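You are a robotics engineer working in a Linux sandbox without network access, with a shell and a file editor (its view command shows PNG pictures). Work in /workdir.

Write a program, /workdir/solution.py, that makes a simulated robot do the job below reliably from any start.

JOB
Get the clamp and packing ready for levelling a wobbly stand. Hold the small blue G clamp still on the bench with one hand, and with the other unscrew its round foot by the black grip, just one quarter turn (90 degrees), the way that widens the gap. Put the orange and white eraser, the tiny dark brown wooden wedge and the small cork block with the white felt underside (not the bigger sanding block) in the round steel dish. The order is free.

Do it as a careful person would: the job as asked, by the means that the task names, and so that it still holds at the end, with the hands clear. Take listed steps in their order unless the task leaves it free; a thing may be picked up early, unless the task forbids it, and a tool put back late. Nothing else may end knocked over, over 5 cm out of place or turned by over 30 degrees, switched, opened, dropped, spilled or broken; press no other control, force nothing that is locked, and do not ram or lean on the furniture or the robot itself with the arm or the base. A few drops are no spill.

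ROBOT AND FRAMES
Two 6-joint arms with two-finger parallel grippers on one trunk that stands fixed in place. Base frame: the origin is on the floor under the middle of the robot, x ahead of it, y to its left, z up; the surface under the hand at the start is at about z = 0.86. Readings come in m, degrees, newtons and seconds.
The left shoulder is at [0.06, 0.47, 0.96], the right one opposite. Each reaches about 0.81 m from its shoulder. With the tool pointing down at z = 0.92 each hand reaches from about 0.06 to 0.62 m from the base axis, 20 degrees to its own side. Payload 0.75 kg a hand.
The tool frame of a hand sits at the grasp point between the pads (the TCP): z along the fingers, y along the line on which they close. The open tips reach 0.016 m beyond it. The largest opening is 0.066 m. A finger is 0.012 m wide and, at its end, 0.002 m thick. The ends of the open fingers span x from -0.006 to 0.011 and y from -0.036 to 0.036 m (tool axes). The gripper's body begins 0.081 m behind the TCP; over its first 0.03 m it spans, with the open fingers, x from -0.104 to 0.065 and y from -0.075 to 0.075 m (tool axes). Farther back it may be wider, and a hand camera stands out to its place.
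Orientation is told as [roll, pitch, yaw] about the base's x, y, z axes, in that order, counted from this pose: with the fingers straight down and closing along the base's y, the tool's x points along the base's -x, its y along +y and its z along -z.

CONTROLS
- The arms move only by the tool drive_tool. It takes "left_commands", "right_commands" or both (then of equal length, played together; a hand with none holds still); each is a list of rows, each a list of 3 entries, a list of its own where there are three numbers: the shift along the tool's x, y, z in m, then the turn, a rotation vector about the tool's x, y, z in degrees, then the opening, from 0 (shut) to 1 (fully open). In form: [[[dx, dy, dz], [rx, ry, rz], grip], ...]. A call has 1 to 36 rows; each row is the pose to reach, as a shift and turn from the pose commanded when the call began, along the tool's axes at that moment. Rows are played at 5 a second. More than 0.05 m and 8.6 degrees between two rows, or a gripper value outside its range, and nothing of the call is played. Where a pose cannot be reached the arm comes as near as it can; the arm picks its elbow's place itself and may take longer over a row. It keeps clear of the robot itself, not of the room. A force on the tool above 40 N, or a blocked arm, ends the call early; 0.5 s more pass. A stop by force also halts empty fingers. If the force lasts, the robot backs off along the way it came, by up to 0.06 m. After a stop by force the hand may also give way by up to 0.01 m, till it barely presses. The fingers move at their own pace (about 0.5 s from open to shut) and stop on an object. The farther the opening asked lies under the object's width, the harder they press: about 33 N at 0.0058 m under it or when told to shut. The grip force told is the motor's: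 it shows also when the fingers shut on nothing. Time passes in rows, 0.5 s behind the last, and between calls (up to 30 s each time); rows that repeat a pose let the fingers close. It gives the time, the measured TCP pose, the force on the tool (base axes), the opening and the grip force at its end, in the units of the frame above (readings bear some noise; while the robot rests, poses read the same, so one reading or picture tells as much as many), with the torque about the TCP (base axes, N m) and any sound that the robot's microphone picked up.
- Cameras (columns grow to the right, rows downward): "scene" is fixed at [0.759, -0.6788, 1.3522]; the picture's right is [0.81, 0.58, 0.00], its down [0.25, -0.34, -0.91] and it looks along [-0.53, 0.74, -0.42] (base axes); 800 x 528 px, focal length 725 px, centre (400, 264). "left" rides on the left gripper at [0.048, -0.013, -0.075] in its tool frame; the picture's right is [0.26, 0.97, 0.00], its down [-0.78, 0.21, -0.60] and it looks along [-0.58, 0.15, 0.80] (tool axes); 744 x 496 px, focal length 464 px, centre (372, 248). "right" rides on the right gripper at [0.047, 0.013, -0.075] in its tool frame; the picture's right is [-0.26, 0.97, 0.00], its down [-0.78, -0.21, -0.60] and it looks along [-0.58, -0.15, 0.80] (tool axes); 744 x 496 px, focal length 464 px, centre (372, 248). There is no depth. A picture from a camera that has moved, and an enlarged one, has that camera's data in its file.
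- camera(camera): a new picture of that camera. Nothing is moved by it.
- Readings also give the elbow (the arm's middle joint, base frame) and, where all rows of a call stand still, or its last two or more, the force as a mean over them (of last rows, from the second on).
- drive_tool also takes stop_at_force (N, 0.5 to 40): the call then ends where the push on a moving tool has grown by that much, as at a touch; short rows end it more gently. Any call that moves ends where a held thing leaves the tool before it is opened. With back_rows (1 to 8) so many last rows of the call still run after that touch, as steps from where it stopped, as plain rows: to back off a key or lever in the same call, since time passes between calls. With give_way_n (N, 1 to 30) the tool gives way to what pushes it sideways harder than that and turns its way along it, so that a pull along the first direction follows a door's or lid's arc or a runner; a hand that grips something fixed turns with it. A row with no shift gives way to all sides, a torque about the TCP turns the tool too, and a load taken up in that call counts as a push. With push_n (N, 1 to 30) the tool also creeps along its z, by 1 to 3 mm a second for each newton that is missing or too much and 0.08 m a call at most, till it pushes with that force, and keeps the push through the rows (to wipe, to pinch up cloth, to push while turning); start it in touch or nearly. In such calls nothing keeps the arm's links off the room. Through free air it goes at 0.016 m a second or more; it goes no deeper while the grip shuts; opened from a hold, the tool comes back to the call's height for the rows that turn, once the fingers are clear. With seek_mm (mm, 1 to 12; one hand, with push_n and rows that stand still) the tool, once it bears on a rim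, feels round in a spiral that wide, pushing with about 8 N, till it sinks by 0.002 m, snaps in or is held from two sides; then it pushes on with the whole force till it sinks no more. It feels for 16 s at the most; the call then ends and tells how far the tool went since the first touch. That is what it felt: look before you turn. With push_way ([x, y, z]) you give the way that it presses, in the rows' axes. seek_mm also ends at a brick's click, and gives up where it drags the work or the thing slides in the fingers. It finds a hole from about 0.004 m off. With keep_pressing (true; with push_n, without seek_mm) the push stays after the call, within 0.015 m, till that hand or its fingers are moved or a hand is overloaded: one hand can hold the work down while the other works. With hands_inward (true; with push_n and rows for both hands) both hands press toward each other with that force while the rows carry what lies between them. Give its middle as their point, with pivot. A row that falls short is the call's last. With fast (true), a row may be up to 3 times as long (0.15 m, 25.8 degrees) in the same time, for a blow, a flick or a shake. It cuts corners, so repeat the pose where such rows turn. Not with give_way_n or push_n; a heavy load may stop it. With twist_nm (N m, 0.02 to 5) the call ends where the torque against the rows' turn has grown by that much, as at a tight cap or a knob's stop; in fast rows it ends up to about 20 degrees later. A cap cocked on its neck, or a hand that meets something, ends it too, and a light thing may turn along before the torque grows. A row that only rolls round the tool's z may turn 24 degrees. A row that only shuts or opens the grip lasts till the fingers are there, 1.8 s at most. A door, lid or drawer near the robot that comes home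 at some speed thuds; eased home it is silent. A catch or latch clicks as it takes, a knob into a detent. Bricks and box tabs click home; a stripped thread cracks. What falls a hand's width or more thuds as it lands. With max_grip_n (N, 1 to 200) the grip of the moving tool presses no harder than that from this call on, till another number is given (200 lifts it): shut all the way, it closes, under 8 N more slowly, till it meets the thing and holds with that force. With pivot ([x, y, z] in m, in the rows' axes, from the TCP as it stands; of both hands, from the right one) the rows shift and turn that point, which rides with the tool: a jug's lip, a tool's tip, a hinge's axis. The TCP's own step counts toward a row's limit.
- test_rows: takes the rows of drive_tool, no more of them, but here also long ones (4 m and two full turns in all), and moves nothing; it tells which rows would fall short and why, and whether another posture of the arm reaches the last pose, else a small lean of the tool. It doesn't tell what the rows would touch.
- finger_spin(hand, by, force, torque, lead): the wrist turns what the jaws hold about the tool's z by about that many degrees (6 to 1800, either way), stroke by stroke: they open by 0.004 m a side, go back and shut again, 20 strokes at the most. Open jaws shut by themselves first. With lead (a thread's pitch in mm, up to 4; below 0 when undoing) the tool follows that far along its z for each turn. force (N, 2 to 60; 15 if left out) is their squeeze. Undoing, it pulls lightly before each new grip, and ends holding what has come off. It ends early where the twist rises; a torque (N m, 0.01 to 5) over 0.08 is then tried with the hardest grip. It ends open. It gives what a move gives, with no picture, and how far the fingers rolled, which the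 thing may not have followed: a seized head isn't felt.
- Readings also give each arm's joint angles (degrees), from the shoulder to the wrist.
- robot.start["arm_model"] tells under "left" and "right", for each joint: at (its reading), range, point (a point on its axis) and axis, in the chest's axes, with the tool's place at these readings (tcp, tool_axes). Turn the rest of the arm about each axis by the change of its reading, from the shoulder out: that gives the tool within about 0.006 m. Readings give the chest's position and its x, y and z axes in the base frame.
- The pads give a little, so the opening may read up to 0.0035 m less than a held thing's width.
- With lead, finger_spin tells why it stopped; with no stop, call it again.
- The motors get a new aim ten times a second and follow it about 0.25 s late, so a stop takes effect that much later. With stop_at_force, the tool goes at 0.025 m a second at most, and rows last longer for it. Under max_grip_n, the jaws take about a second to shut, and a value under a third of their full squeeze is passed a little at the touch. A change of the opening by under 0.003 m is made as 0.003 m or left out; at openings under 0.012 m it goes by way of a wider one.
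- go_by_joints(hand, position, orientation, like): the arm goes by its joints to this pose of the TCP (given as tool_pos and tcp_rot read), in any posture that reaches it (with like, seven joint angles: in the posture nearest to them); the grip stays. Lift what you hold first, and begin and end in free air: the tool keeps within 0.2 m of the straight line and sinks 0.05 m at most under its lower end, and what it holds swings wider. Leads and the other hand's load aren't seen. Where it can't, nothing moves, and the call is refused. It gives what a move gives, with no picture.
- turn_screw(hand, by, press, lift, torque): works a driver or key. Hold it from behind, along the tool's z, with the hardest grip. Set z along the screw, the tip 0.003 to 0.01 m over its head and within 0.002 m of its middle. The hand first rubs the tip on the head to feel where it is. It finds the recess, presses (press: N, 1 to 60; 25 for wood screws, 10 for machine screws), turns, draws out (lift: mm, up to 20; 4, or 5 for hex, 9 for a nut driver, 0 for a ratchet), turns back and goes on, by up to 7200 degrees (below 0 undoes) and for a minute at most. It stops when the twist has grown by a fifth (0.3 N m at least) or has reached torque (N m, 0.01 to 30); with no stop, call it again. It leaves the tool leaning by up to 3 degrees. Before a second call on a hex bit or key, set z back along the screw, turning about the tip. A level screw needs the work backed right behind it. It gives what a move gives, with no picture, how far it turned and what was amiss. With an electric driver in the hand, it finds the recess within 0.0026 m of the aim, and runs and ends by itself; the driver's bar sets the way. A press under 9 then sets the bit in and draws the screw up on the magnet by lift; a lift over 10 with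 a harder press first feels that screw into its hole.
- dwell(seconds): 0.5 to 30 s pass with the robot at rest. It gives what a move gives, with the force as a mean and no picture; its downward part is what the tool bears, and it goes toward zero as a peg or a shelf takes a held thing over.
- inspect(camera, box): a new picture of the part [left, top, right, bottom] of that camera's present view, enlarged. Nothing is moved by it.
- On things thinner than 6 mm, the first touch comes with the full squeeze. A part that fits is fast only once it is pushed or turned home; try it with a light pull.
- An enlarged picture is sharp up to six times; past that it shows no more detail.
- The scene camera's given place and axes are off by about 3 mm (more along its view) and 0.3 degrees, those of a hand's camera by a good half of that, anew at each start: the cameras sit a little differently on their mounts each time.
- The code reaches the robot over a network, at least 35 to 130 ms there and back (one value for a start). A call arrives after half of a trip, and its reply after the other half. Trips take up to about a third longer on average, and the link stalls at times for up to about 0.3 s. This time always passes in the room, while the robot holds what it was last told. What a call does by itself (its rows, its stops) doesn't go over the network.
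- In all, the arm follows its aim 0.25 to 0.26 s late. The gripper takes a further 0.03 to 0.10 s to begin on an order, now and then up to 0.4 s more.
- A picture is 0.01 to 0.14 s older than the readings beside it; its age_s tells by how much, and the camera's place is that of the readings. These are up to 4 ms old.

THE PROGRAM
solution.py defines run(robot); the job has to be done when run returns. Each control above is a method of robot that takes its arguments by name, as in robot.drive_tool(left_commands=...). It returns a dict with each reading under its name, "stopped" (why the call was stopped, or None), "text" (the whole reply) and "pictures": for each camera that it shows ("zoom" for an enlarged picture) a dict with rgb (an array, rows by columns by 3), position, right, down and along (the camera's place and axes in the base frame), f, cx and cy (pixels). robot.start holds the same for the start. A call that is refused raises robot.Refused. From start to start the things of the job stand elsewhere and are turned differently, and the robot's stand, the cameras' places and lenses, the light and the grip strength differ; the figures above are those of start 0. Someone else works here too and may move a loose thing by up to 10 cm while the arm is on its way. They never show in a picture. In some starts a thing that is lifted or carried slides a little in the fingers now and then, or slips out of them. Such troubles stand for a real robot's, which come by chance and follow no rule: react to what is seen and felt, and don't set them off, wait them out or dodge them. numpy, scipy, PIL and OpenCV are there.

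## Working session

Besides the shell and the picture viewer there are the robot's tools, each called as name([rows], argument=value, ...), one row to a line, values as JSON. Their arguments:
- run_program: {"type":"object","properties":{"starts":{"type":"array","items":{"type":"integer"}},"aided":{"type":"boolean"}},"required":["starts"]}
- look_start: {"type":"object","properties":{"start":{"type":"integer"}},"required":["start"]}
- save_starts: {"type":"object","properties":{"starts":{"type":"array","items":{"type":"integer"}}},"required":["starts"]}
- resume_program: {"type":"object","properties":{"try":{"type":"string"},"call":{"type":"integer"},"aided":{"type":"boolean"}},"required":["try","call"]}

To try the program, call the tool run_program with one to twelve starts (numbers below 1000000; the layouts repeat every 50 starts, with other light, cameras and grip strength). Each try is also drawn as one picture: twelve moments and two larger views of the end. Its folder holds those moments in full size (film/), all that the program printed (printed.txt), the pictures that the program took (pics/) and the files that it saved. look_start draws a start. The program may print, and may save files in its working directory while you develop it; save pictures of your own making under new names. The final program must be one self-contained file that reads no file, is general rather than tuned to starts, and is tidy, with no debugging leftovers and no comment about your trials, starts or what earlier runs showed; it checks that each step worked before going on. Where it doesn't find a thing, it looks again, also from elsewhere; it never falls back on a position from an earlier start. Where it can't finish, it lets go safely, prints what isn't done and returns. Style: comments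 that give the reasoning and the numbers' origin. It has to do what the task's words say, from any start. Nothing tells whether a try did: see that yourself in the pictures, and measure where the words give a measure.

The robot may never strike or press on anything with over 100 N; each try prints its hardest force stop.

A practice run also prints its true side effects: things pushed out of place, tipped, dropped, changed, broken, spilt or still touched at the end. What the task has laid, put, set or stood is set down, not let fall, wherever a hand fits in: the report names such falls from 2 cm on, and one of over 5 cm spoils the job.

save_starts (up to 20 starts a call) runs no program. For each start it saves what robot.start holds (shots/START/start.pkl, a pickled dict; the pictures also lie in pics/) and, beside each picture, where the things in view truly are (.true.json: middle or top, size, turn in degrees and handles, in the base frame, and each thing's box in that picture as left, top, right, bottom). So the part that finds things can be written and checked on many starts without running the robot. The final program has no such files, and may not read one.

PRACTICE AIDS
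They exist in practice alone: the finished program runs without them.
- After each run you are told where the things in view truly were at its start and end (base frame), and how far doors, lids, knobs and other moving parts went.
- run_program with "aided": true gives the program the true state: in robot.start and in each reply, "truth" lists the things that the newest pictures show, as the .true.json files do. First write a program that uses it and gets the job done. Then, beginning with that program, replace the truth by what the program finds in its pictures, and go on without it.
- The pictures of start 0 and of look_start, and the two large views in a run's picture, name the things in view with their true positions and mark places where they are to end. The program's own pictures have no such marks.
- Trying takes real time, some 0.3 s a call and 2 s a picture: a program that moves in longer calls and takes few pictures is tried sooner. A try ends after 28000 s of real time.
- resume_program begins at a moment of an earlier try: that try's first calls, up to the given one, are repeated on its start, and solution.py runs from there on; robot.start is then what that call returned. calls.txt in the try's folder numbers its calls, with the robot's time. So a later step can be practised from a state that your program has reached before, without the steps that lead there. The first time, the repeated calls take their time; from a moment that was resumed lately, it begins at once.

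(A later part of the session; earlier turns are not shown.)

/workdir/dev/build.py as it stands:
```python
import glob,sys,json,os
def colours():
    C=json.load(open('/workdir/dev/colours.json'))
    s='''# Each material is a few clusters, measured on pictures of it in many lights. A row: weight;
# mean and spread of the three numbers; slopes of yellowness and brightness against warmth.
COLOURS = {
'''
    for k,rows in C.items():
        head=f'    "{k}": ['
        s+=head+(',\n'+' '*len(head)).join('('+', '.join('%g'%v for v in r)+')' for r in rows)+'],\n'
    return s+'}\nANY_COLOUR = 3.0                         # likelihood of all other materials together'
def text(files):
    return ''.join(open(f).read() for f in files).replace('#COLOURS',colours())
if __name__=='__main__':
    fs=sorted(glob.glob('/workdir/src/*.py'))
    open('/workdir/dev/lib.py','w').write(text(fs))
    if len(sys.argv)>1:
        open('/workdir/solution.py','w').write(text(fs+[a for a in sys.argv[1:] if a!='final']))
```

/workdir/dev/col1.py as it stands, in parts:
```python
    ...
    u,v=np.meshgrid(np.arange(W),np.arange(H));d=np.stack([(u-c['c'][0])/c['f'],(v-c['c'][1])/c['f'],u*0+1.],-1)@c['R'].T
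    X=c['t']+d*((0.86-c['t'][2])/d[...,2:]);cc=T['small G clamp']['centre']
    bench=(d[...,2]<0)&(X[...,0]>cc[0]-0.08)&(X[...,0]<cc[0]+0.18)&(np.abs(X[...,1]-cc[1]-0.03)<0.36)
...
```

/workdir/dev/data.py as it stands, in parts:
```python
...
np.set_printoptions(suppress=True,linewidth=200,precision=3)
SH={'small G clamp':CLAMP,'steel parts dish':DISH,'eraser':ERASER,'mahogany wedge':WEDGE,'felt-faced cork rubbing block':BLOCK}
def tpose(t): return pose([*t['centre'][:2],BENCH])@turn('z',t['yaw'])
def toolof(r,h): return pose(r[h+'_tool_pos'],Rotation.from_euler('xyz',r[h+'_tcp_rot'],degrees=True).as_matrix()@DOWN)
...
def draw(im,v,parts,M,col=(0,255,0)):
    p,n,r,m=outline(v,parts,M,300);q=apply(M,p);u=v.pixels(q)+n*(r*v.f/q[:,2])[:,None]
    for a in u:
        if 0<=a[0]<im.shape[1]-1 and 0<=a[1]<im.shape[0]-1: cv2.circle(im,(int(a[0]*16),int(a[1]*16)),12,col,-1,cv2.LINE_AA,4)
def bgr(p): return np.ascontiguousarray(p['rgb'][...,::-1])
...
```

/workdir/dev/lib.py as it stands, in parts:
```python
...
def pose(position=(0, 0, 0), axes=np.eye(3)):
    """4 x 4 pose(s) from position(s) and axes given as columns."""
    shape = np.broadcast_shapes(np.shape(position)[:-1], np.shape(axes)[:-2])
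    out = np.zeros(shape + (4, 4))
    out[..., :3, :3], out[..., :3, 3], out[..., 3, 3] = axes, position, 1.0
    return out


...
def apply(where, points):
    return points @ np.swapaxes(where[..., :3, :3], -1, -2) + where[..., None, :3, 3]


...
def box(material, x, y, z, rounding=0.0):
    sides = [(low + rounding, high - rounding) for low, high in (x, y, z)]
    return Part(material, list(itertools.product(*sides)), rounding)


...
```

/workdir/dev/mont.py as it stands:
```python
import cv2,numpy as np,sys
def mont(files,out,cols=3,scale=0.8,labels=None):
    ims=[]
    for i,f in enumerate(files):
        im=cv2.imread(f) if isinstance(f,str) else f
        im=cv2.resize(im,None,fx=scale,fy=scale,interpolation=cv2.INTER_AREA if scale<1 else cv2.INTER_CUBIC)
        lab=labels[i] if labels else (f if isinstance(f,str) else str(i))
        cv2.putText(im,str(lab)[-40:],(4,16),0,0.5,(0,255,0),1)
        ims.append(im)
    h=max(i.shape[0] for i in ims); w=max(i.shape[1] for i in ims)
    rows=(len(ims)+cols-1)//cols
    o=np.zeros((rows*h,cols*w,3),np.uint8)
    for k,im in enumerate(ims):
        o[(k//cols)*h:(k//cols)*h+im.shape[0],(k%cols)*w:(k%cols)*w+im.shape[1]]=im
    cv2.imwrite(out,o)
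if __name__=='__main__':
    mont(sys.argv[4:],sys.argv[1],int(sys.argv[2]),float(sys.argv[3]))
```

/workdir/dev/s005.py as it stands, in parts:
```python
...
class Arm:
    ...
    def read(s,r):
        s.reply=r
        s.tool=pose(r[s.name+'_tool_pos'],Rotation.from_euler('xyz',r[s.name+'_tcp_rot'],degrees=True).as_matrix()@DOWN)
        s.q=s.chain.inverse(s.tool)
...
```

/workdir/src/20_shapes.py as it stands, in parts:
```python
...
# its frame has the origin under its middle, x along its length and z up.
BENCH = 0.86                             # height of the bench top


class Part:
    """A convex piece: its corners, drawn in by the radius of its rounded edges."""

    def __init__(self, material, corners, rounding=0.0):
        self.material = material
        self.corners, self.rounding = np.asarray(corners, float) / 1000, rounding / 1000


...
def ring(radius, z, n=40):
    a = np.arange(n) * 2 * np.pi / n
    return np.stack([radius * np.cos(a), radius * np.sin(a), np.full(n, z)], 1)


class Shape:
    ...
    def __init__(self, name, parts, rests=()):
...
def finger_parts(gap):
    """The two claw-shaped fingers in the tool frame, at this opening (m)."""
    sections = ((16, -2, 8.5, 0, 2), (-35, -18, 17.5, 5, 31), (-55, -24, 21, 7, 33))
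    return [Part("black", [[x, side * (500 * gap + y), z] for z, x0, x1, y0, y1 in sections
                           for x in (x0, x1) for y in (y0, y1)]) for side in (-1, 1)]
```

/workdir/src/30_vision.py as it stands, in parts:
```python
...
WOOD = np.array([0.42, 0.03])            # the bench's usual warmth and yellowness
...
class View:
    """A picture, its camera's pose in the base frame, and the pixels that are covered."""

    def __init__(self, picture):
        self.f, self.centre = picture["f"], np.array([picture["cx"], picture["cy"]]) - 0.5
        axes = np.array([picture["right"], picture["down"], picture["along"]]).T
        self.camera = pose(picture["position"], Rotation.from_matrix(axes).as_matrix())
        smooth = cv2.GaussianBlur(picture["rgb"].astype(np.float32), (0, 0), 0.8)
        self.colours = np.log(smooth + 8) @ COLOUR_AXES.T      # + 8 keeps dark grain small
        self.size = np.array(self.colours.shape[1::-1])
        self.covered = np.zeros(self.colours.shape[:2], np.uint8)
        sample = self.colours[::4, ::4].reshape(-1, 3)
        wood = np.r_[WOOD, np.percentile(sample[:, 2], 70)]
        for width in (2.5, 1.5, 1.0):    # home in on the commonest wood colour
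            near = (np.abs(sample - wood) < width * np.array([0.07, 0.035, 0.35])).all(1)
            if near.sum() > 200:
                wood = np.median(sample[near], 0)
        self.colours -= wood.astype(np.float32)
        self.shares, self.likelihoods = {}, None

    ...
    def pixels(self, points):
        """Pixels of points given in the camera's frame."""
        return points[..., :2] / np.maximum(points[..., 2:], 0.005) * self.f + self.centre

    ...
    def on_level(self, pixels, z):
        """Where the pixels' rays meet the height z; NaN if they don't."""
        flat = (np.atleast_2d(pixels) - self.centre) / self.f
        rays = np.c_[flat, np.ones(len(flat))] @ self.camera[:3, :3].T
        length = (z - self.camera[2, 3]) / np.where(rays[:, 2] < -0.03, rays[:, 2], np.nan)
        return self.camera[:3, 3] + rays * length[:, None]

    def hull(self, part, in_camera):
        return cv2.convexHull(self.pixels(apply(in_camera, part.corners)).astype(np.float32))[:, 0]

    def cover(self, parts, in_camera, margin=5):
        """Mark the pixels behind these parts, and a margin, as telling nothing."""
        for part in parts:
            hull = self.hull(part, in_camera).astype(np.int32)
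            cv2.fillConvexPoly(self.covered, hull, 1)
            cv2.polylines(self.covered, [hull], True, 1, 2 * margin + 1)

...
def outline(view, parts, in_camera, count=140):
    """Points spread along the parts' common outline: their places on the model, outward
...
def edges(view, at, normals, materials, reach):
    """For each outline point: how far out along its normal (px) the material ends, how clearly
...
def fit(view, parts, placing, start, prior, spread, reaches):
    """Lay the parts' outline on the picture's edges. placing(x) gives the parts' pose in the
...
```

View /workdir/v/a.jpg

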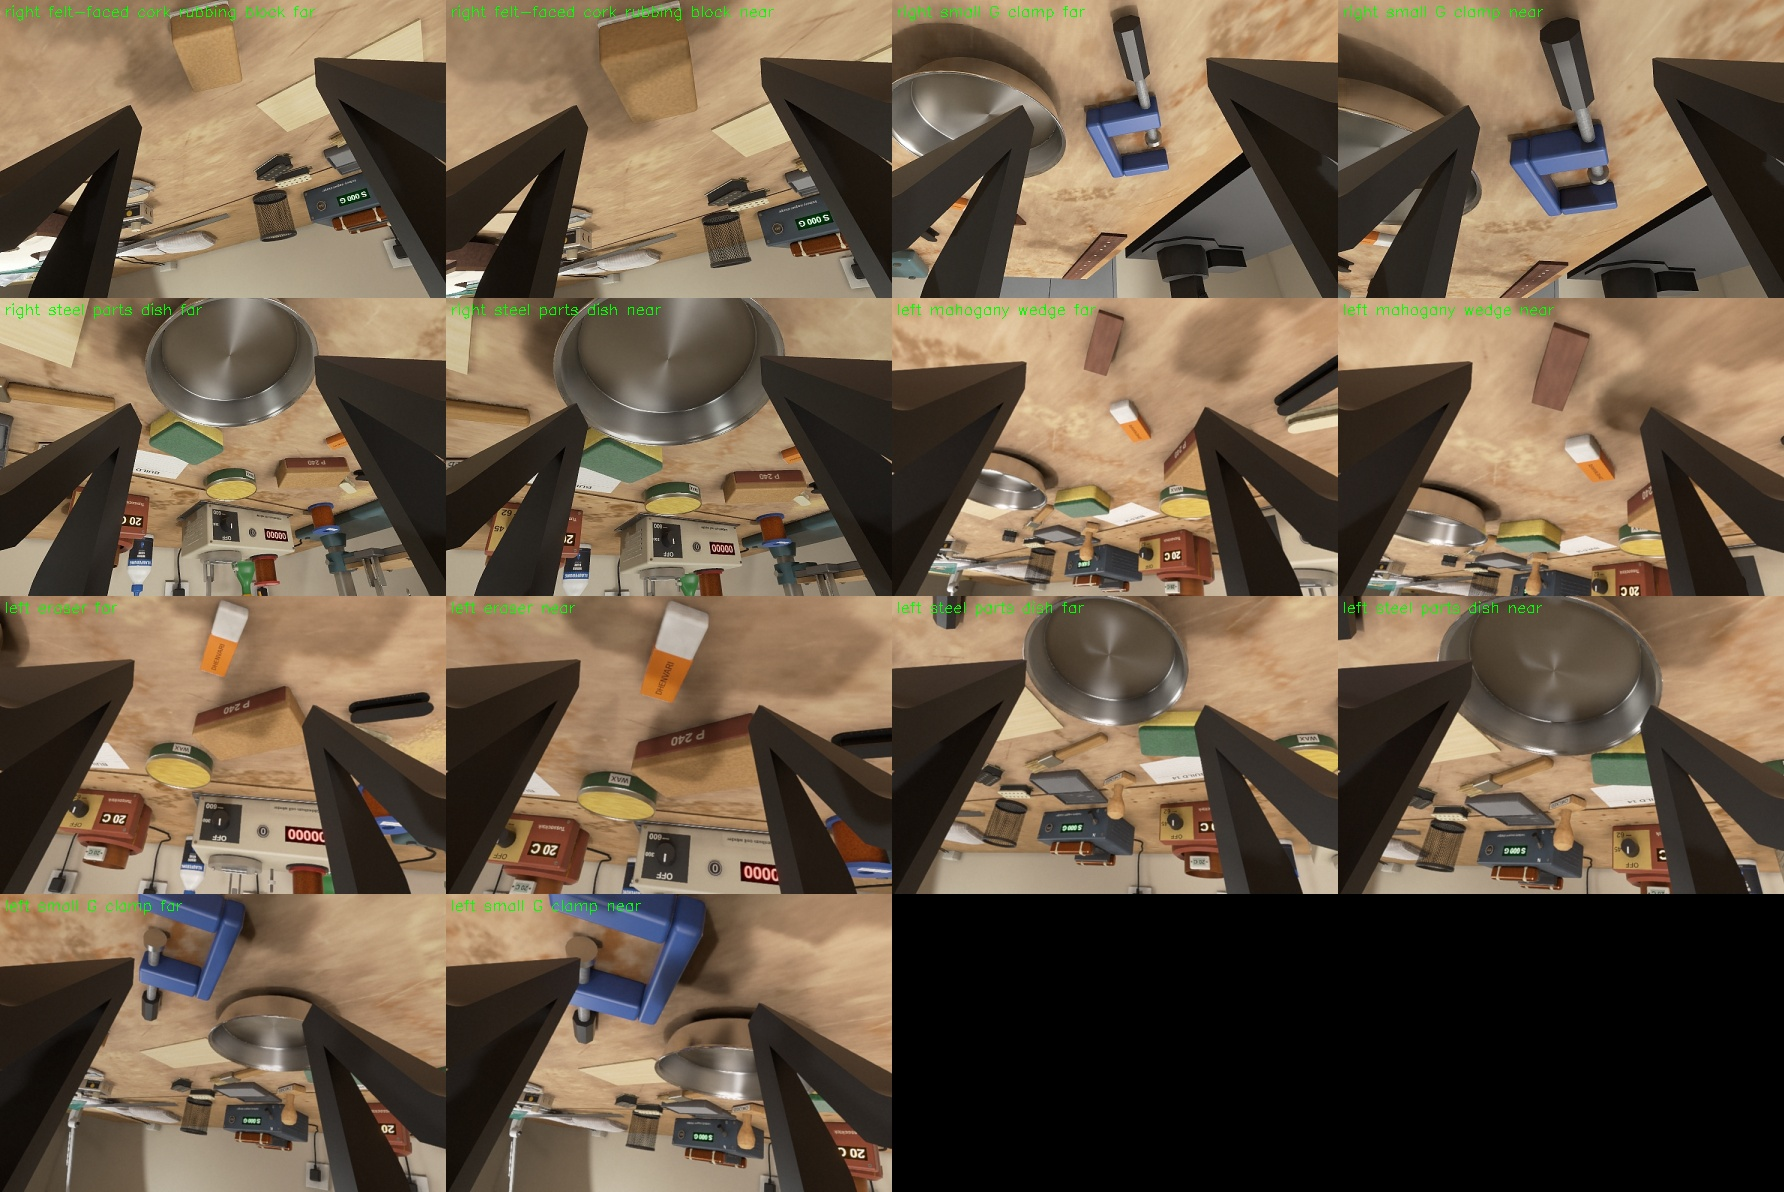

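```bash
cd /workdir; python - <<'E'
s=open('src/30_vision.py').read()
old=s[s.index("        sample = self.colours[::4, ::4]"):s.index("        for width in (2.5")]
new='''        if tool is not None:
            self.cover(finger_parts(gap), inv(self.camera) @ tool)
        rows, columns = np.nonzero(self.covered[::4, ::4] == 0)
        bench = on_bench(self.on_level(4 * np.c_[columns, rows], BENCH), -0.04)
        sample = self.colours[4 * rows, 4 * columns][bench if bench.sum() > 200 else ...]
'''
s=s.replace(old,new+"        wood = np.r_[WOOD, np.percentile(sample[:, 2], 70)]\n").replace("def __init__(self, picture):","def __init__(self, picture, tool=None, gap=0.0):\n        self.tool = tool")
open('src/30_vision.py','w').write(s)
s=open('src/20_shapes.py').read()
s=s.replace('''# height of the bench top
''','''# height of the bench top
WORK_AREA = np.array([[0.20, -0.50], [0.80, 0.55]])     # the part of it that the arms reach


def on_bench(points, margin=0.0):
    flat = np.asarray(points)[..., :2]
    return ((flat > WORK_AREA[0] - margin) & (flat < WORK_AREA[1] + margin)).all(-1)
''')
open('src/20_shapes.py','w').write(s)
E
python dev/build.py; cat > dev/t_err.py <<'E'
from data import *
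import time
def handviews(pat='runs/005*/log.pkl'):
    for f in sorted(glob.glob(pat)):
        T={};Q={}
        for e in pickle.load(open(f,'rb')):
            if e[0]=='start':
                T={t['name']:t for t in e[1]['truth']};st=e[1]
                mount={h:inv(toolof(st,h))@View(st['pictures'][h]).camera for h in ('left','right')}
            if e[0]=='mv': Q[e[1]]=e[6]
            if e[0]=='cam' and e[1]!='scene':
                T.update({t['name']:t for t in e[3]['truth']})
                p=e[3]['pictures'][e[1]];v=View(p);tool=v.camera@inv(mount[e[1]])
                yield f.split('/')[1],e[1],e[2],p,View(p,tool,0.066),dict(T),Q[e[1]]
if __name__=='__main__':
  ims=[];L=[]
  for run,h,tag,p,v,T,q in handviews():
    n=tag.rsplit(' ',1)[0];W=tpose(T[n]);sh=SH[n]
    def placing(x):
        E=pose(x[:3],Rotation.from_rotvec(x[3:]).as_matrix())
        return inv(v.tool@E@inv(v.tool)@v.camera)@W
    t0=time.time()
    x,C,sc,vis=fit(v,sh.parts,placing,np.zeros(6),np.zeros(6),[.006]*3+[.06]*3,(40,25,15,8,5,4))
    Rm=v.tool[:3,:3]
    print(run[9:],h[0],tag[:12],tag[-4:],'base dt',(Rm@x[:3]*1000).round(1),'tool dr',np.degrees(x[3:]).round(1),'sd',(np.sqrt(np.diag(C))*([1000]*3+[57]*3)).round(1),round(sc,2),round(vis,2))
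    if run==sys.argv[1]:
        im=bgr(p);draw(im,v,sh.parts,placing(np.zeros(6)),(0,0,255));draw(im,v,sh.parts,placing(x));ims.append(im);L.append(tag)
  mont(ims,'v/a.jpg',4,0.62,L)
E
cd /workdir; python dev/t_err.py 005_start3
```

```text
0 r felt-faced c  far base dt [ 3.3  0.3 -2.5] tool dr [ 1.5 -1.2  2.5] sd [4.8 3.8 2.3 1.6 1.7 0.9] 0.95 0.7
0 r felt-faced c near base dt [ 3.   2.7 -1.8] tool dr [ 1.  -0.9  2.1] sd [2.1 1.6 1.  1.3 1.5 0.7] 0.95 0.81
0 r small G clam  far base dt [-0.7  0.9  0.6] tool dr [1.6 2.3 3.2] sd [2.2 3.5 3.6 1.3 0.7 0.6] 0.76 1.0
0 r small G clam near base dt [ 1.   0.8 -0.3] tool dr [0.8 2.2 2.5] sd [1.3 2.2 2.9 1.3 0.7 0.7] 0.67 1.0
0 r steel parts   far base dt [ 5.9  1.9 -1.3] tool dr [ 1.4 -0.3  1.1] sd [1.5 3.9 1.6 0.8 0.6 2. ] 0.95 0.77
0 r steel parts  near base dt [ 4.5  1.7 -2.9] tool dr [ 1.1 -0.7 -0.1] sd [0.9 2.8 1.1 0.9 0.5 2.1] 0.93 0.62
0 l mahogany wed  far base dt [-4.2  1.4  5.8] tool dr [ 0.1 -2.5 -1. ] sd [4.4 3.8 3.1 1.4 1.7 0.7] 0.99 1.0
0 l mahogany wed near base dt [-3.9  2.5  5.9] tool dr [-0.2 -2.8 -1.1] sd [2.5 2.2 2.3 1.3 2.  0.5] 0.99 1.0
0 l eraser far  far base dt [-3.9 -3.   1.3] tool dr [ 1.  -0.2  0.1] sd [3.3 4.  3.3 1.6 1.4 0.8] 0.94 1.0
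0 l eraser near near base dt [-4.  -1.6  2.8] tool dr [ 1.1 -0.4  0. ] sd [1.4 2.4 1.9 1.8 1.2 0.6] 0.94 1.0
0 l steel parts   far base dt [-1.9  1.2  4.9] tool dr [ 1.4 -1.6 -0.3] sd [1.6 4.2 1.7 0.9 0.6 1.8] 0.98 0.81
0 l steel parts  near base dt [-1.5  1.5  6. ] tool dr [ 1.3 -1.3 -0.4] sd [0.6 2.7 0.9 0.9 0.4 1.7] 0.99 0.66
0 l small G clam  far base dt [3.  1.7 7. ] tool dr [-0.2 -1.9 -0.7] sd [1.6 2.9 2.8 1.1 0.7 0.7] 0.86 0.83
0 l small G clam near base dt [3.5 2.5 7.7] tool dr [ 0.5 -1.5 -0.8] sd [1.1 1.6 1.7 1.1 0.6 0.8] 0.87 0.74
13 r felt-faced c  far base dt [-1.8  0.7 -2.2] tool dr [-1.5  1.   1.1] sd [4.2 3.4 1.9 1.4 1.6 0.8] 0.93 0.91
13 r felt-faced c near base dt [-1.8  0.2 -2.5] tool dr [-1.5  0.6  1. ] sd [2.  1.5 1.  1.3 1.4 0.6] 0.96 0.91
13 r small G clam  far base dt [-1.4 -5.1  1.2] tool dr [-1.6  1.   2. ] sd [2.  3.5 3.7 1.3 0.7 0.6] 0.77 1.0
13 r small G clam near base dt [ 0.9 -5.   0.4] tool dr [-1.8  0.9  1.1] sd [1.1 1.9 2.6 1.2 0.6 0.6] 0.7 1.0
13 r steel parts   far base dt [ 0.2 -3.2 -2.6] tool dr [0.7 1.8 1. ] sd [1.2 3.8 1.6 0.8 0.5 1.8] 0.99 0.89
13 r steel parts  near base dt [-0.1 -3.6 -3.1] tool dr [0.5 1.7 0.9] sd [0.5 2.6 1.1 0.7 0.4 1.7] 0.96 0.81
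13 l mahogany wed  far base dt [-0.3 -3.6  1.1] tool dr [ 2.6 -1.4 -2.6] sd [3.2 3.5 3.3 1.3 1.3 1. ] 1.0 1.0
13 l mahogany wed near base dt [ 1.4 -1.9  2.2] tool dr [ 2.1 -0.  -3.3] sd [1.5 2.  2.2 1.3 1.3 0.7] 1.0 1.0
13 l eraser far  far base dt [ 0.2 -0.7 -3.2] tool dr [-0.9  1.1 -1.1] sd [5.1 3.9 3.8 1.7 1.8 1.3] 0.66 1.0
13 l eraser near near base dt [-4.3  4.6 -5.6] tool dr [-0.4  2.6 -1.9] sd [3.2 3.1 5.7 2.8 3.  2.2] 0.28 1.0
13 l steel parts   far base dt [ 0.3  0.1 -1.8] tool dr [ 2.8  0.6 -1.4] sd [2.3 4.7 3.1 0.9 0.6 1.6] 0.98 0.74
13 l steel parts  near base dt [ 0.8  1.7 -1.3] tool dr [ 2.8  0.6 -2.1] sd [2.3 4.  2.1 0.9 0.5 1.7] 0.98 0.68
13 l small G clam  far base dt [1.5 1.7 3.4] tool dr [ 2.  -0.1 -2.4] sd [1.4 2.8 2.2 1.1 0.6 0.7] 0.83 0.91
13 l small G clam near base dt [3.2 2.9 2.2] tool dr [ 1.8  0.2 -2.8] sd [0.8 1.7 1.8 1.2 0.6 0.7] 0.8 0.79
20 r felt-faced c  far base dt [ 0.2  1.4 -5. ] tool dr [-0.1  1.3  1. ] sd [3.8 3.2 1.9 1.4 1.6 0.7] 0.94 1.0
20 r felt-faced c near base dt [-1.   1.2 -4.2] tool dr [0.1 1.2 1.5] sd [1.8 2.3 2.6 1.4 1.2 0.7] 0.98 1.0
20 r small G clam  far base dt [-0.9 -1.4 -0.5] tool dr [-0.1  1.8  1.7] sd [2.  3.5 3.6 1.3 0.7 0.6] 0.77 1.0
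20 r small G clam near base dt [-0.7 -1.8 -0.8] tool dr [-0.4  1.9  1.7] sd [1.2 2.  2.7 1.3 0.6 0.6] 0.73 1.0
20 r steel parts   far base dt [ 3.1 -0.2 -4.8] tool dr [0.6 1.3 1. ] sd [1.  4.  1.4 0.9 0.4 1.8] 0.98 0.9
20 r steel parts  near base dt [ 2.8 -0.8 -6. ] tool dr [0.3 1.2 0.7] sd [0.4 2.6 1.1 0.9 0.4 1.7] 0.95 0.81
20 l mahogany wed  far base dt [-5.8 -6.2  1.2] tool dr [ 2.1  1.4 -1.7] sd [3.3 3.4 3.7 1.3 1.4 1. ] 1.0 1.0
20 l mahogany wed near base dt [-6.6 -6.9  0.8] tool dr [ 2.2  1.1 -1.9] sd [1.5 1.9 2.6 1.3 1.3 0.8] 1.0 1.0
20 l eraser far  far base dt [0.3 4.3 2.4] tool dr [-1.5 -1.9 -1.9] sd [3.3 4.3 3.2 1.7 1.4 0.9] 0.96 1.0
20 l eraser near near base dt [-0.5  2.3  3.2] tool dr [-1.  -1.5 -2.2] sd [1.4 2.7 1.9 2.  1.2 0.8] 0.98 1.0
20 l steel parts   far base dt [-1.2  0.5  4.2] tool dr [ 1.2 -2.1 -0.1] sd [1.1 3.8 1.6 0.8 0.5 1.8] 0.99 0.91
20 l steel parts  near base dt [-2.2 -0.   3.3] tool dr [ 1.2 -2.3  0.5] sd [0.5 2.7 1.1 0.8 0.4 1.8] 0.99 0.75
20 l small G clam  far base dt [2.2 0.9 3.6] tool dr [-1.2 -0.9 -1.9] sd [1.6 2.7 2.8 1.  0.7 0.7] 0.87 0.78
20 l small G clam near base dt [1.4 0.7 3.1] tool dr [-1.  -1.  -1.9] sd [1.  1.6 2.2 1.1 0.6 0.7] 0.82 0.68
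3 r felt-faced c  far base dt [-0.4  9.1  5.1] tool dr [-4.5 -0.8 -1.4] sd [4.2 3.6 2.  1.4 1.6 0.7] 0.95 0.96
3 r felt-faced c near base dt [-1.8 13.1  3.3] tool dr [-3.4 -1.4 -2. ] sd [2.  1.7 1.2 1.3 1.4 0.6] 0.97 0.99
3 r small G clam  far base dt [-1.4  5.2  1. ] tool dr [ 3.1  2.8 -0.7] sd [2.  3.3 3.3 1.2 0.7 0.5] 0.75 1.0
3 r small G clam near base dt [-1.3  4.9  1. ] tool dr [ 3.   2.9 -1. ] sd [1.5 1.8 2.5 1.3 0.7 0.6] 0.68 1.0
3 r steel parts   far base dt [0.7 8.1 3.4] tool dr [ 0.9 -3.5 -3.9] sd [1.2 3.8 1.4 0.8 0.5 1.9] 1.0 0.81
3 r steel parts  near base dt [-3.8  4.3  1.7] tool dr [ 0.3 -5.  -2.9] sd [2.3 3.7 1.9 1.2 0.9 2.4] 0.62 0.66
3 l mahogany wed  far base dt [-1.8  2.4  3.2] tool dr [-1.8 -1.7 -2.5] sd [4.4 3.7 2.9 1.3 1.7 0.7] 0.99 1.0
3 l mahogany wed near base dt [-1.3  1.8  1.7] tool dr [-1.5 -2.8 -2.6] sd [2.2 2.2 2.1 1.4 1.9 0.5] 0.99 1.0
3 l eraser far  far base dt [-1.9 -2.3  1.6] tool dr [ 0.9 -2.5 -3. ] sd [3.3 4.1 3.1 1.6 1.4 0.8] 0.94 1.0
3 l eraser near near base dt [-2.1 -3.   2.5] tool dr [ 1.  -2.4 -3.1] sd [1.6 2.7 2.1 1.8 1.4 0.7] 0.95 1.0
3 l steel parts   far base dt [0.2 0.1 2.9] tool dr [ 1.3 -2.  -0.4] sd [1.5 3.9 1.6 0.8 0.6 1.9] 0.98 0.89
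3 l steel parts  near base dt [-1.  -1.4  2.6] tool dr [ 1.2 -2.1  0.4] sd [0.6 2.6 1.  0.8 0.4 1.8] 0.99 0.71
3 l small G clam  far base dt [-0.5 -3.1  5.6] tool dr [ 0.9 -1.9 -3. ] sd [1.5 2.8 2.6 1.1 0.6 0.7] 0.88 0.84
3 l small G clam near base dt [-1.8 -4.6  4.9] tool dr [ 0.7 -1.8 -2.8] sd [0.8 1.6 1.9 1.1 0.6 0.6] 0.78 0.73
6 r felt-faced c  far base dt [ 0.3  0.5 -0.9] tool dr [ 0.4  0.1 -3.1] sd [4.2 3.7 2.1 1.6 1.6 0.8] 0.94 0.89
6 r felt-faced c near base dt [-0.7  1.2 -1.2] tool dr [ 0.1  0.3 -3.1] sd [2.6 1.9 1.1 1.5 1.7 0.7] 0.98 0.76
6 r small G clam  far base dt [-1.  -1.9  0.6] tool dr [ 0.2  1.6 -2.5] sd [2.  3.1 3.6 1.3 0.7 0.6] 0.78 1.0
6 r small G clam near base dt [-1.7 -2.3  0.8] tool dr [-0.1  1.5 -2.6] sd [1.5 1.9 2.7 1.3 0.6 0.6] 0.73 1.0
6 r steel parts   far base dt [-1.9  2.2 -1.6] tool dr [ 1.4  0.2 -2.2] sd [1.2 3.9 1.6 0.8 0.5 1.9] 0.99 0.9
6 r steel parts  near base dt [-2.4  2.3 -2.7] tool dr [ 1.5 -0.1 -2. ] sd [0.5 2.8 1.2 0.8 0.4 2. ] 0.97 0.81
6 l mahogany wed  far base dt [ 0.6 -1.4  3. ] tool dr [ 1.1 -2.1  0.3] sd [3.  3.2 3.5 1.3 1.3 0.9] 0.99 1.0
6 l mahogany wed near base dt [ 1.6 -2.1  3.4] tool dr [ 1.1 -1.5  0.9] sd [1.2 1.7 2.3 1.2 1.2 0.8] 0.99 1.0
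6 l eraser far  far base dt [-1.   2.  -4.2] tool dr [-1.2  1.6  0.9] sd [3.4 4.  3.3 1.7 1.5 0.8] 0.93 1.0
6 l eraser near near base dt [-0.5  0.5 -4.3] tool dr [-0.8  1.7  1.3] sd [1.5 2.4 2.1 1.9 1.5 0.7] 0.9 1.0
6 l steel parts   far base dt [ 0.8 -1.6 -1.4] tool dr [-2.1  0.3  1.1] sd [1.1 3.8 1.6 0.8 0.5 1.9] 0.98 0.89
6 l steel parts  near base dt [-0.8 -2.4 -1.5] tool dr [-2.4  0.3  0.8] sd [0.5 2.5 1.1 0.7 0.4 1.8] 0.97 0.81
6 l small G clam  far base dt [ 1.  -0.2 -3.5] tool dr [0.  2.5 2.3] sd [1.4 2.4 1.8 1.  0.6 0.6] 0.9 1.0
6 l small G clam near base dt [ 0.5 -0.5 -3.9] tool dr [0.4 2.3 2.8] sd [0.7 1.3 1.2 1.  0.5 0.6] 0.86 0.9
8 r felt-faced c  far base dt [-0.1  0.4  1.1] tool dr [-0.1 -1.6  1.8] sd [4.3 3.7 2.1 1.6 1.7 0.9] 0.85 0.8
8 r felt-faced c near base dt [1.4 0.4 2. ] tool dr [-0.2 -1.5  1.6] sd [2.6 3.4 3.6 1.5 1.5 1. ] 0.74 1.0
8 r small G clam  far base dt [-1.7 -1.9  2.8] tool dr [-0.8 -0.9  2.5] sd [1.9 3.4 3.6 1.3 0.7 0.6] 0.79 1.0
8 r small G clam near base dt [-0.9 -3.1  2.7] tool dr [-0.5 -0.7  2.7] sd [1.3 2.  2.7 1.3 0.6 0.6] 0.73 1.0
8 r steel parts   far base dt [ 1.  -2.4 -1.9] tool dr [-1.3  1.   2.2] sd [1.2 3.8 1.5 0.7 0.5 1.9] 0.98 0.91
8 r steel parts  near base dt [ 1.8 -3.6 -2.2] tool dr [-1.4  0.9  2. ] sd [0.5 2.5 1.  0.7 0.4 1.8] 0.96 0.82
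8 l mahogany wed  far base dt [-1.2  2.8 -0.7] tool dr [-2.  -0.4  0.6] sd [4.4 3.6 2.7 1.4 1.8 0.7] 0.99 1.0
8 l mahogany wed near base dt [-0.4  3.9 -1.9] tool dr [-2.  -0.6  0.7] sd [2.3 1.9 2.  1.3 2.1 0.5] 0.99 1.0
8 l eraser far  far base dt [-2.1  2.1 -4.7] tool dr [0.3 3.2 1.1] sd [4.8 4.2 3.9 1.7 2.  1. ] 0.74 1.0
8 l eraser near near base dt [-1.7 12.6 -7.4] tool dr [ 0.7 -3.5  1.5] sd [1.9 2.4 2.2 2.2 1.7 1. ] 0.8 1.0
8 l steel parts   far base dt [ 0.5  1.1 -5.4] tool dr [-0.5  2.2 -0.5] sd [0.7 4.3 1.6 1.1 0.4 1.5] 0.96 0.89
8 l steel parts  near base dt [ 1.1  1.2 -6.1] tool dr [-0.8  2.  -0.4] sd [0.3 3.  1.  1.3 0.3 1.5] 0.93 0.84
8 l small G clam  far base dt [ 0.2  1.7 -2.3] tool dr [1.4 1.4 1.2] sd [1.4 2.8 2.1 1.1 0.6 0.7] 0.85 0.94
8 l small G clam near base dt [ 0.4  2.1 -2.7] tool dr [1.5 1.4 1.1] sd [0.7 1.4 1.5 1.  0.5 0.6] 0.82 0.85
```

View /workdir/v/a.jpg

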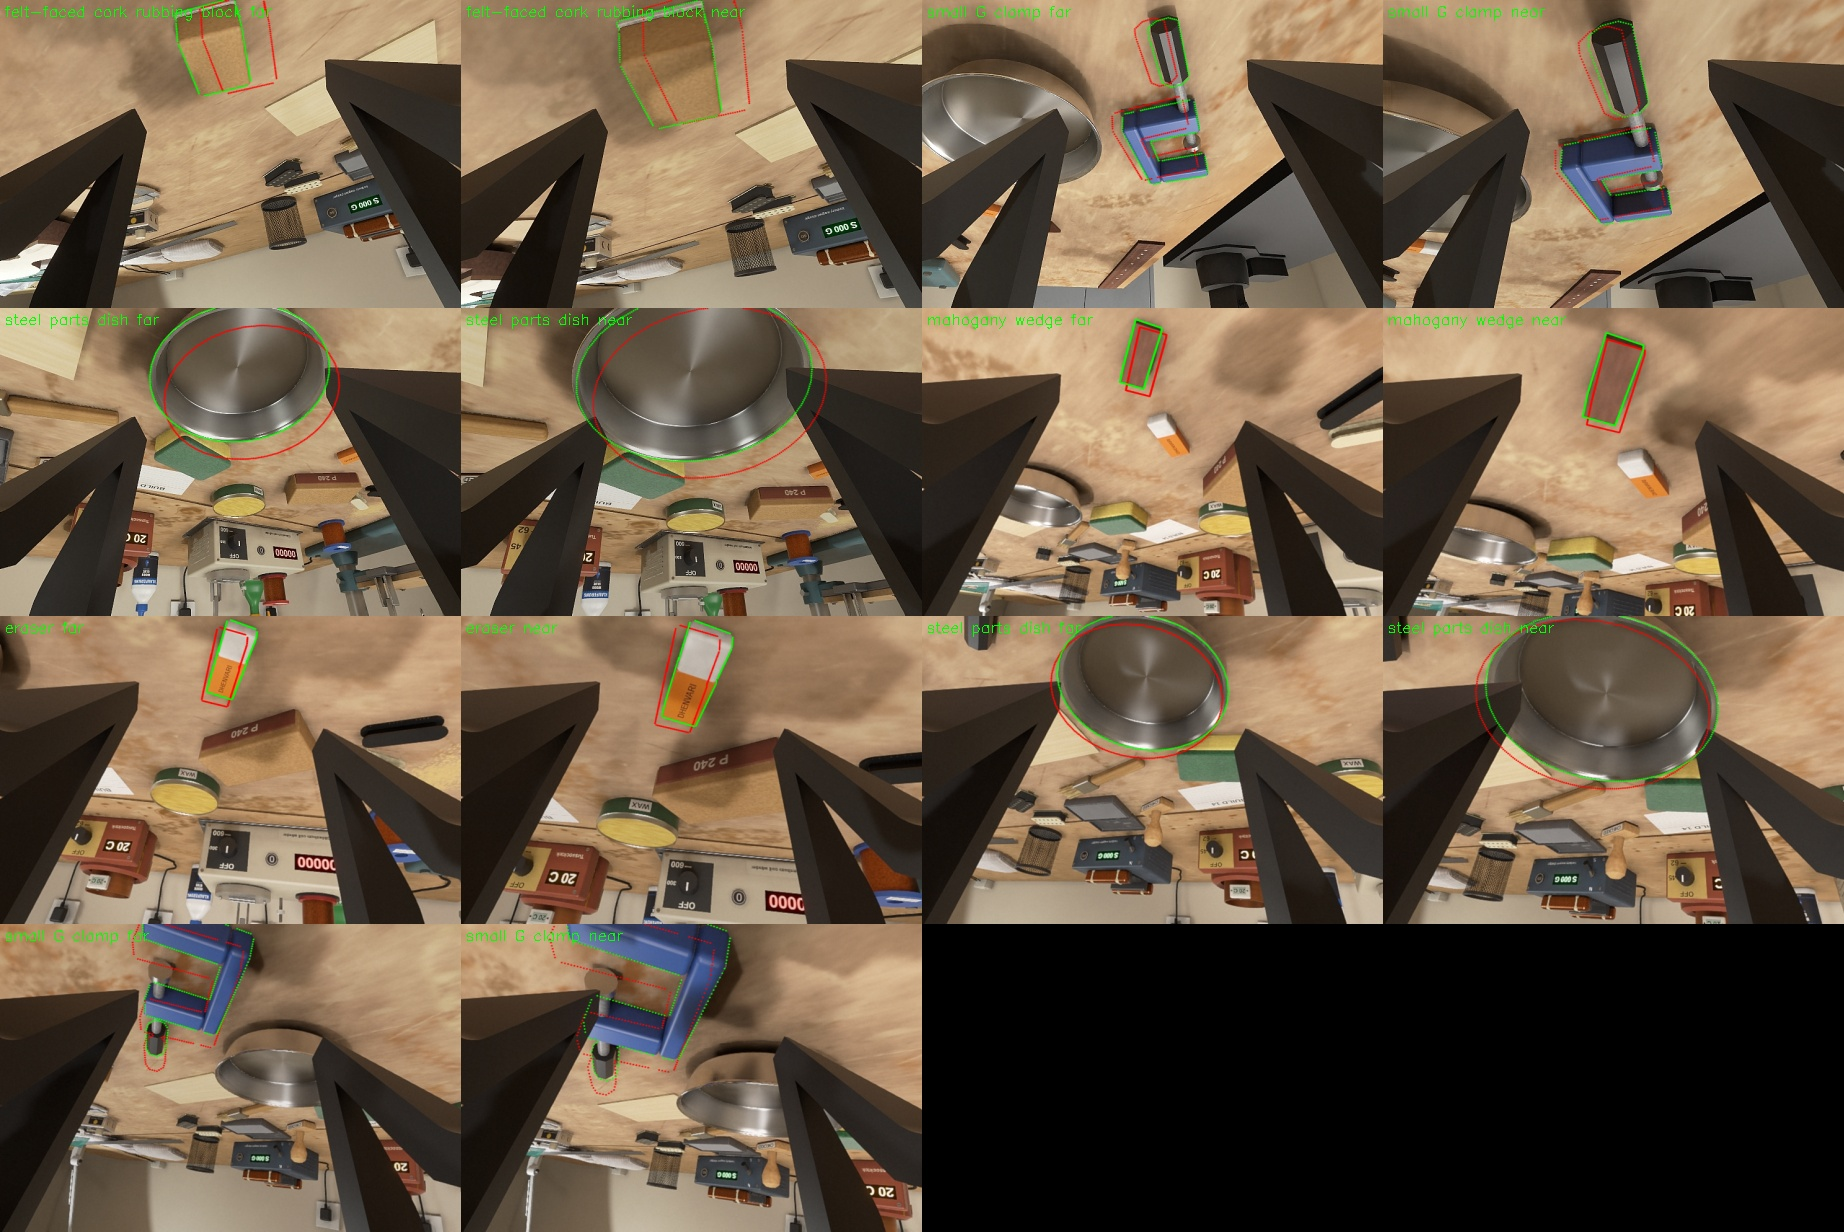

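```bash
cd /workdir; cat > dev/t_crop.py <<'E'
from t_err import *
ims=[];L=[]
for run,h,tag,p,v,T,q in handviews():
    if sys.argv[1] not in tag or 'near' not in tag[-4:]: continue
    n=tag.rsplit(' ',1)[0];W=tpose(T[n]);sh=SH[n]
    def placing(x):
        E=pose(x[:3],Rotation.from_rotvec(x[3:]).as_matrix())
        return inv(v.tool@E@inv(v.tool)@v.camera)@W
    x,C,sc,vis=fit(v,sh.parts,placing,np.zeros(6),np.zeros(6),[.006]*3+[.06]*3,(40,25,15,8,5,4))
    u=v.pixels(apply(placing(x),sh.corners));c=(u.min(0)+u.max(0))/2;w=np.ptp(u,axis=0).max()*0.56
    k=300/w;A=np.array([[k,0,300-k*c[0]],[0,k,300-k*c[1]]])
    im=cv2.warpAffine(bgr(p),A,(600,600),flags=cv2.INTER_CUBIC)
    M=placing(x);pp,nn,r,m=outline(v,sh.parts,M,150);qq=apply(M,pp);u=v.pixels(qq)+nn*(r*v.f/qq[:,2])[:,None]
    for a in u@A[:,:2].T+A[:,2]: cv2.circle(im,(int(a[0]*16),int(a[1]*16)),16,(0,255,0),-1,cv2.LINE_AA,4)
    ims.append(im);L.append(run+h+' %.2f'%sc)
mont(ims[:int(sys.argv[2])],'v/a.jpg',3,1.0,L)
E
python dev/t_crop.py clamp 6
```

```text
(no output)
```

View /workdir/v/a.jpg

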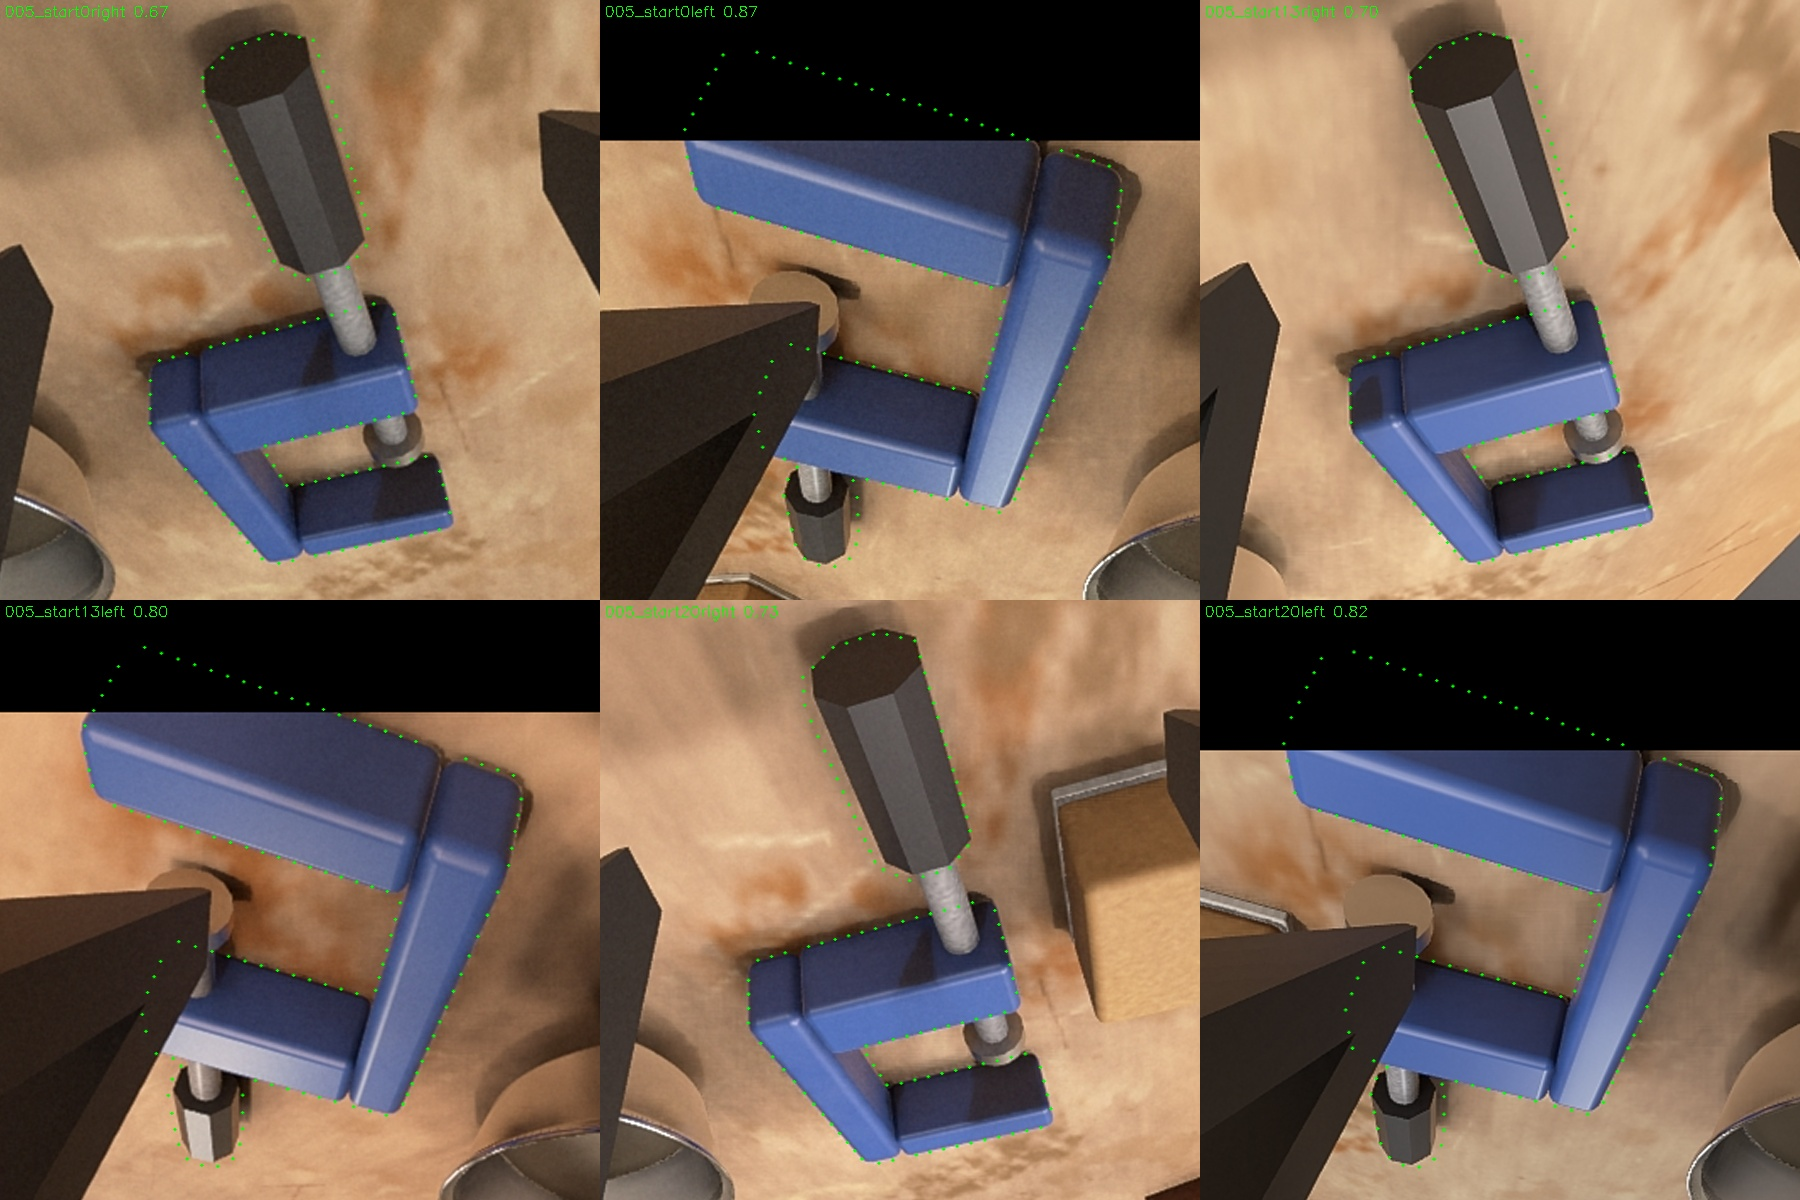

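```bash
cd /workdir; cat > dev/fitdims.py <<'E'
from t_err import *
from scipy.optimize import least_squares
def clamp(d):
    a=np.radians(22.5+45*np.arange(8))
    return [box("blue",(-54,54),(d[0],36),(0,24),d[7]),box("blue",(d[1],54),(-36,d[0]),(0,24),d[7]),box("blue",(-54,d[2]),(-36,d[0]),(0,24),d[7]),
      Part("black",[[x,d[3]+d[6]*np.cos(b),d[8]+d[6]*np.sin(b)] for x in d[4:6] for b in a])]
def eraser(d): return [box("orange",(d[0],d[1]),(-d[2],d[2]),(0,d[3]),0.5),box("white",(d[1],31),(-d[4],d[4]),(0,d[5]),d[6])]
def wedge(d): return [Part("mahogany",[[x,y,z] for y in (-10,10) for x,z in ((-22,0),(d[0],0),(d[0],d[1]),(-22,d[2]))])]
def block(d): return [box("cork",(-d[0],d[0]),(-d[1],d[1]),(d[2],32),d[3]),box("white",(-30,30),(-22.5,22.5),(0,d[2]),d[4])]
def dish(d): return [Part("steel",ring(d[0],d[1]))]
MOD={'small G clamp':(clamp,[20,30,-38,-25,93.5,138.5,11,2.5,12]),'eraser':(eraser,[-30,9,11.2,12.2,11,12,1.5]),'mahogany wedge':(wedge,[22,4,20]),'felt-faced cork rubbing block':(block,[30,22.5,4,3,.5]),'steel parts dish':(dish,[75,41])}
def sd(v,part,M,px):
    h=v.hull(part,M).astype(float);al=np.roll(h,-1,0)-h;n=al[:,::-1]*[1,-1]/np.maximum(norm(al,axis=1),1e-9)[:,None]
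    return ((px[:,None]-h)*n).sum(-1).max(1)
def hull64(self,part,M):
    at=self.pixels(apply(M,part.corners));return at[cv2.convexHull(at.astype(np.float32),returnPoints=False)[:,0]]
if __name__=='__main__':
  V=list(handviews(sys.argv[1] if len(sys.argv)>1 else 'runs/005*/log.pkl'));View.hull=hull64
  for name,(mk,d) in MOD.items():
    d=np.array(d,float);d0=d.copy()
    for it in range(3):
      H=np.eye(len(d))/4;g=(d0-d)/4;rr=[];parts=mk(d)
      for run,h,tag,p,v,T,q in V:
        if not tag.startswith(name): continue
        W=tpose(T[name])
        def placing(x):
            E=pose(x[:3],Rotation.from_rotvec(x[3:]).as_matrix());return inv(v.tool@E@inv(v.tool)@v.camera)@W
        sp=np.array([.004]*3+[.04]*3)
        x,C,sc,vis=fit(v,parts,placing,np.zeros(6),np.zeros(6),sp,(40,25,15,8,5,4))
        if sc<0.7: continue
        M=placing(x);pp,nn,r,m=outline(v,parts,M,200);qq=apply(M,pp);at=v.pixels(qq)+nn*(r*v.f/qq[:,2])[:,None]
        off,cl,vi=edges(v,at,nn,m,4);px=at+nn*off[:,None]
        own=np.argmin([np.abs(sd(v,P,M,v.pixels(qq)))+100*(P.material!=m) for P in parts],0)
        def res(d,x):
            Ps=mk(d);M=placing(x);o=np.zeros(len(px))
            for i,P in enumerate(Ps): o[own==i]=sd(v,P,M,px[own==i])-P.rounding*v.f/qq[own==i,2]
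            return o
        r0=res(d,x);Jd=np.stack([(res(d+e,x)-r0)/0.01 for e in np.eye(len(d))*0.01],1);Jx=np.stack([(res(d,x+e)-r0)/1e-5 for e in np.eye(6)*1e-5],1)
        w=cl/(1+(r0/1.5)**2)**2/2;rr+=list(r0[cl>0.3])
        A=Jx.T@(w[:,None]*Jx)+np.diag(sp**-2);B=Jx.T@(w[:,None]*Jd);gx=-Jx.T@(w*r0)-x/sp**2
        H+=Jd.T@(w[:,None]*Jd)-B.T@np.linalg.solve(A,B);g+=-Jd.T@(w*r0)-B.T@np.linalg.solve(A,gx)
      d=d+np.linalg.solve(H,g)
    print(name,d.round(2),'sd',np.sqrt(np.diag(inv(H))).round(2),'res',np.percentile(rr,[10,50,90]).round(2))
E
python dev/fitdims.py; python dev/t_crop.py eraser 3; cp v/a.jpg v/b.jpg;python dev/t_crop.py wedge 3; cp v/a.jpg v/c.jpg;python dev/t_crop.py cork 3; python dev/mont.py v/a.jpg 1 0.9 v/a.jpg v/b.jpg v/c.jpg
```

```text
small G clamp [ 20.54  30.31 -38.57 -24.86  93.77 139.92  10.59   2.47  10.94] sd [0.11 0.26 0.28 0.12 0.37 0.37 0.04 0.23 0.22] res [-0.99 -0.07  0.46]
eraser [-28.4    8.55  11.25  11.85  10.98  11.92   1.88] sd [0.83 0.96 0.09 0.56 0.09 0.61 0.72] res [-0.43 -0.02  0.4 ]
mahogany wedge [21.29  4.81 19.98] sd [0.31 0.42 0.39] res [-0.55 -0.09  0.27]
felt-faced cork rubbing block [29.82 22.49  4.71  2.46  0.79] sd [0.41 0.16 1.13 0.91 0.54] res [-0.57  0.03  0.47]
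steel parts dish [75.1  41.63] sd [0.33 0.97] res [-0.77 -0.    0.93]
```

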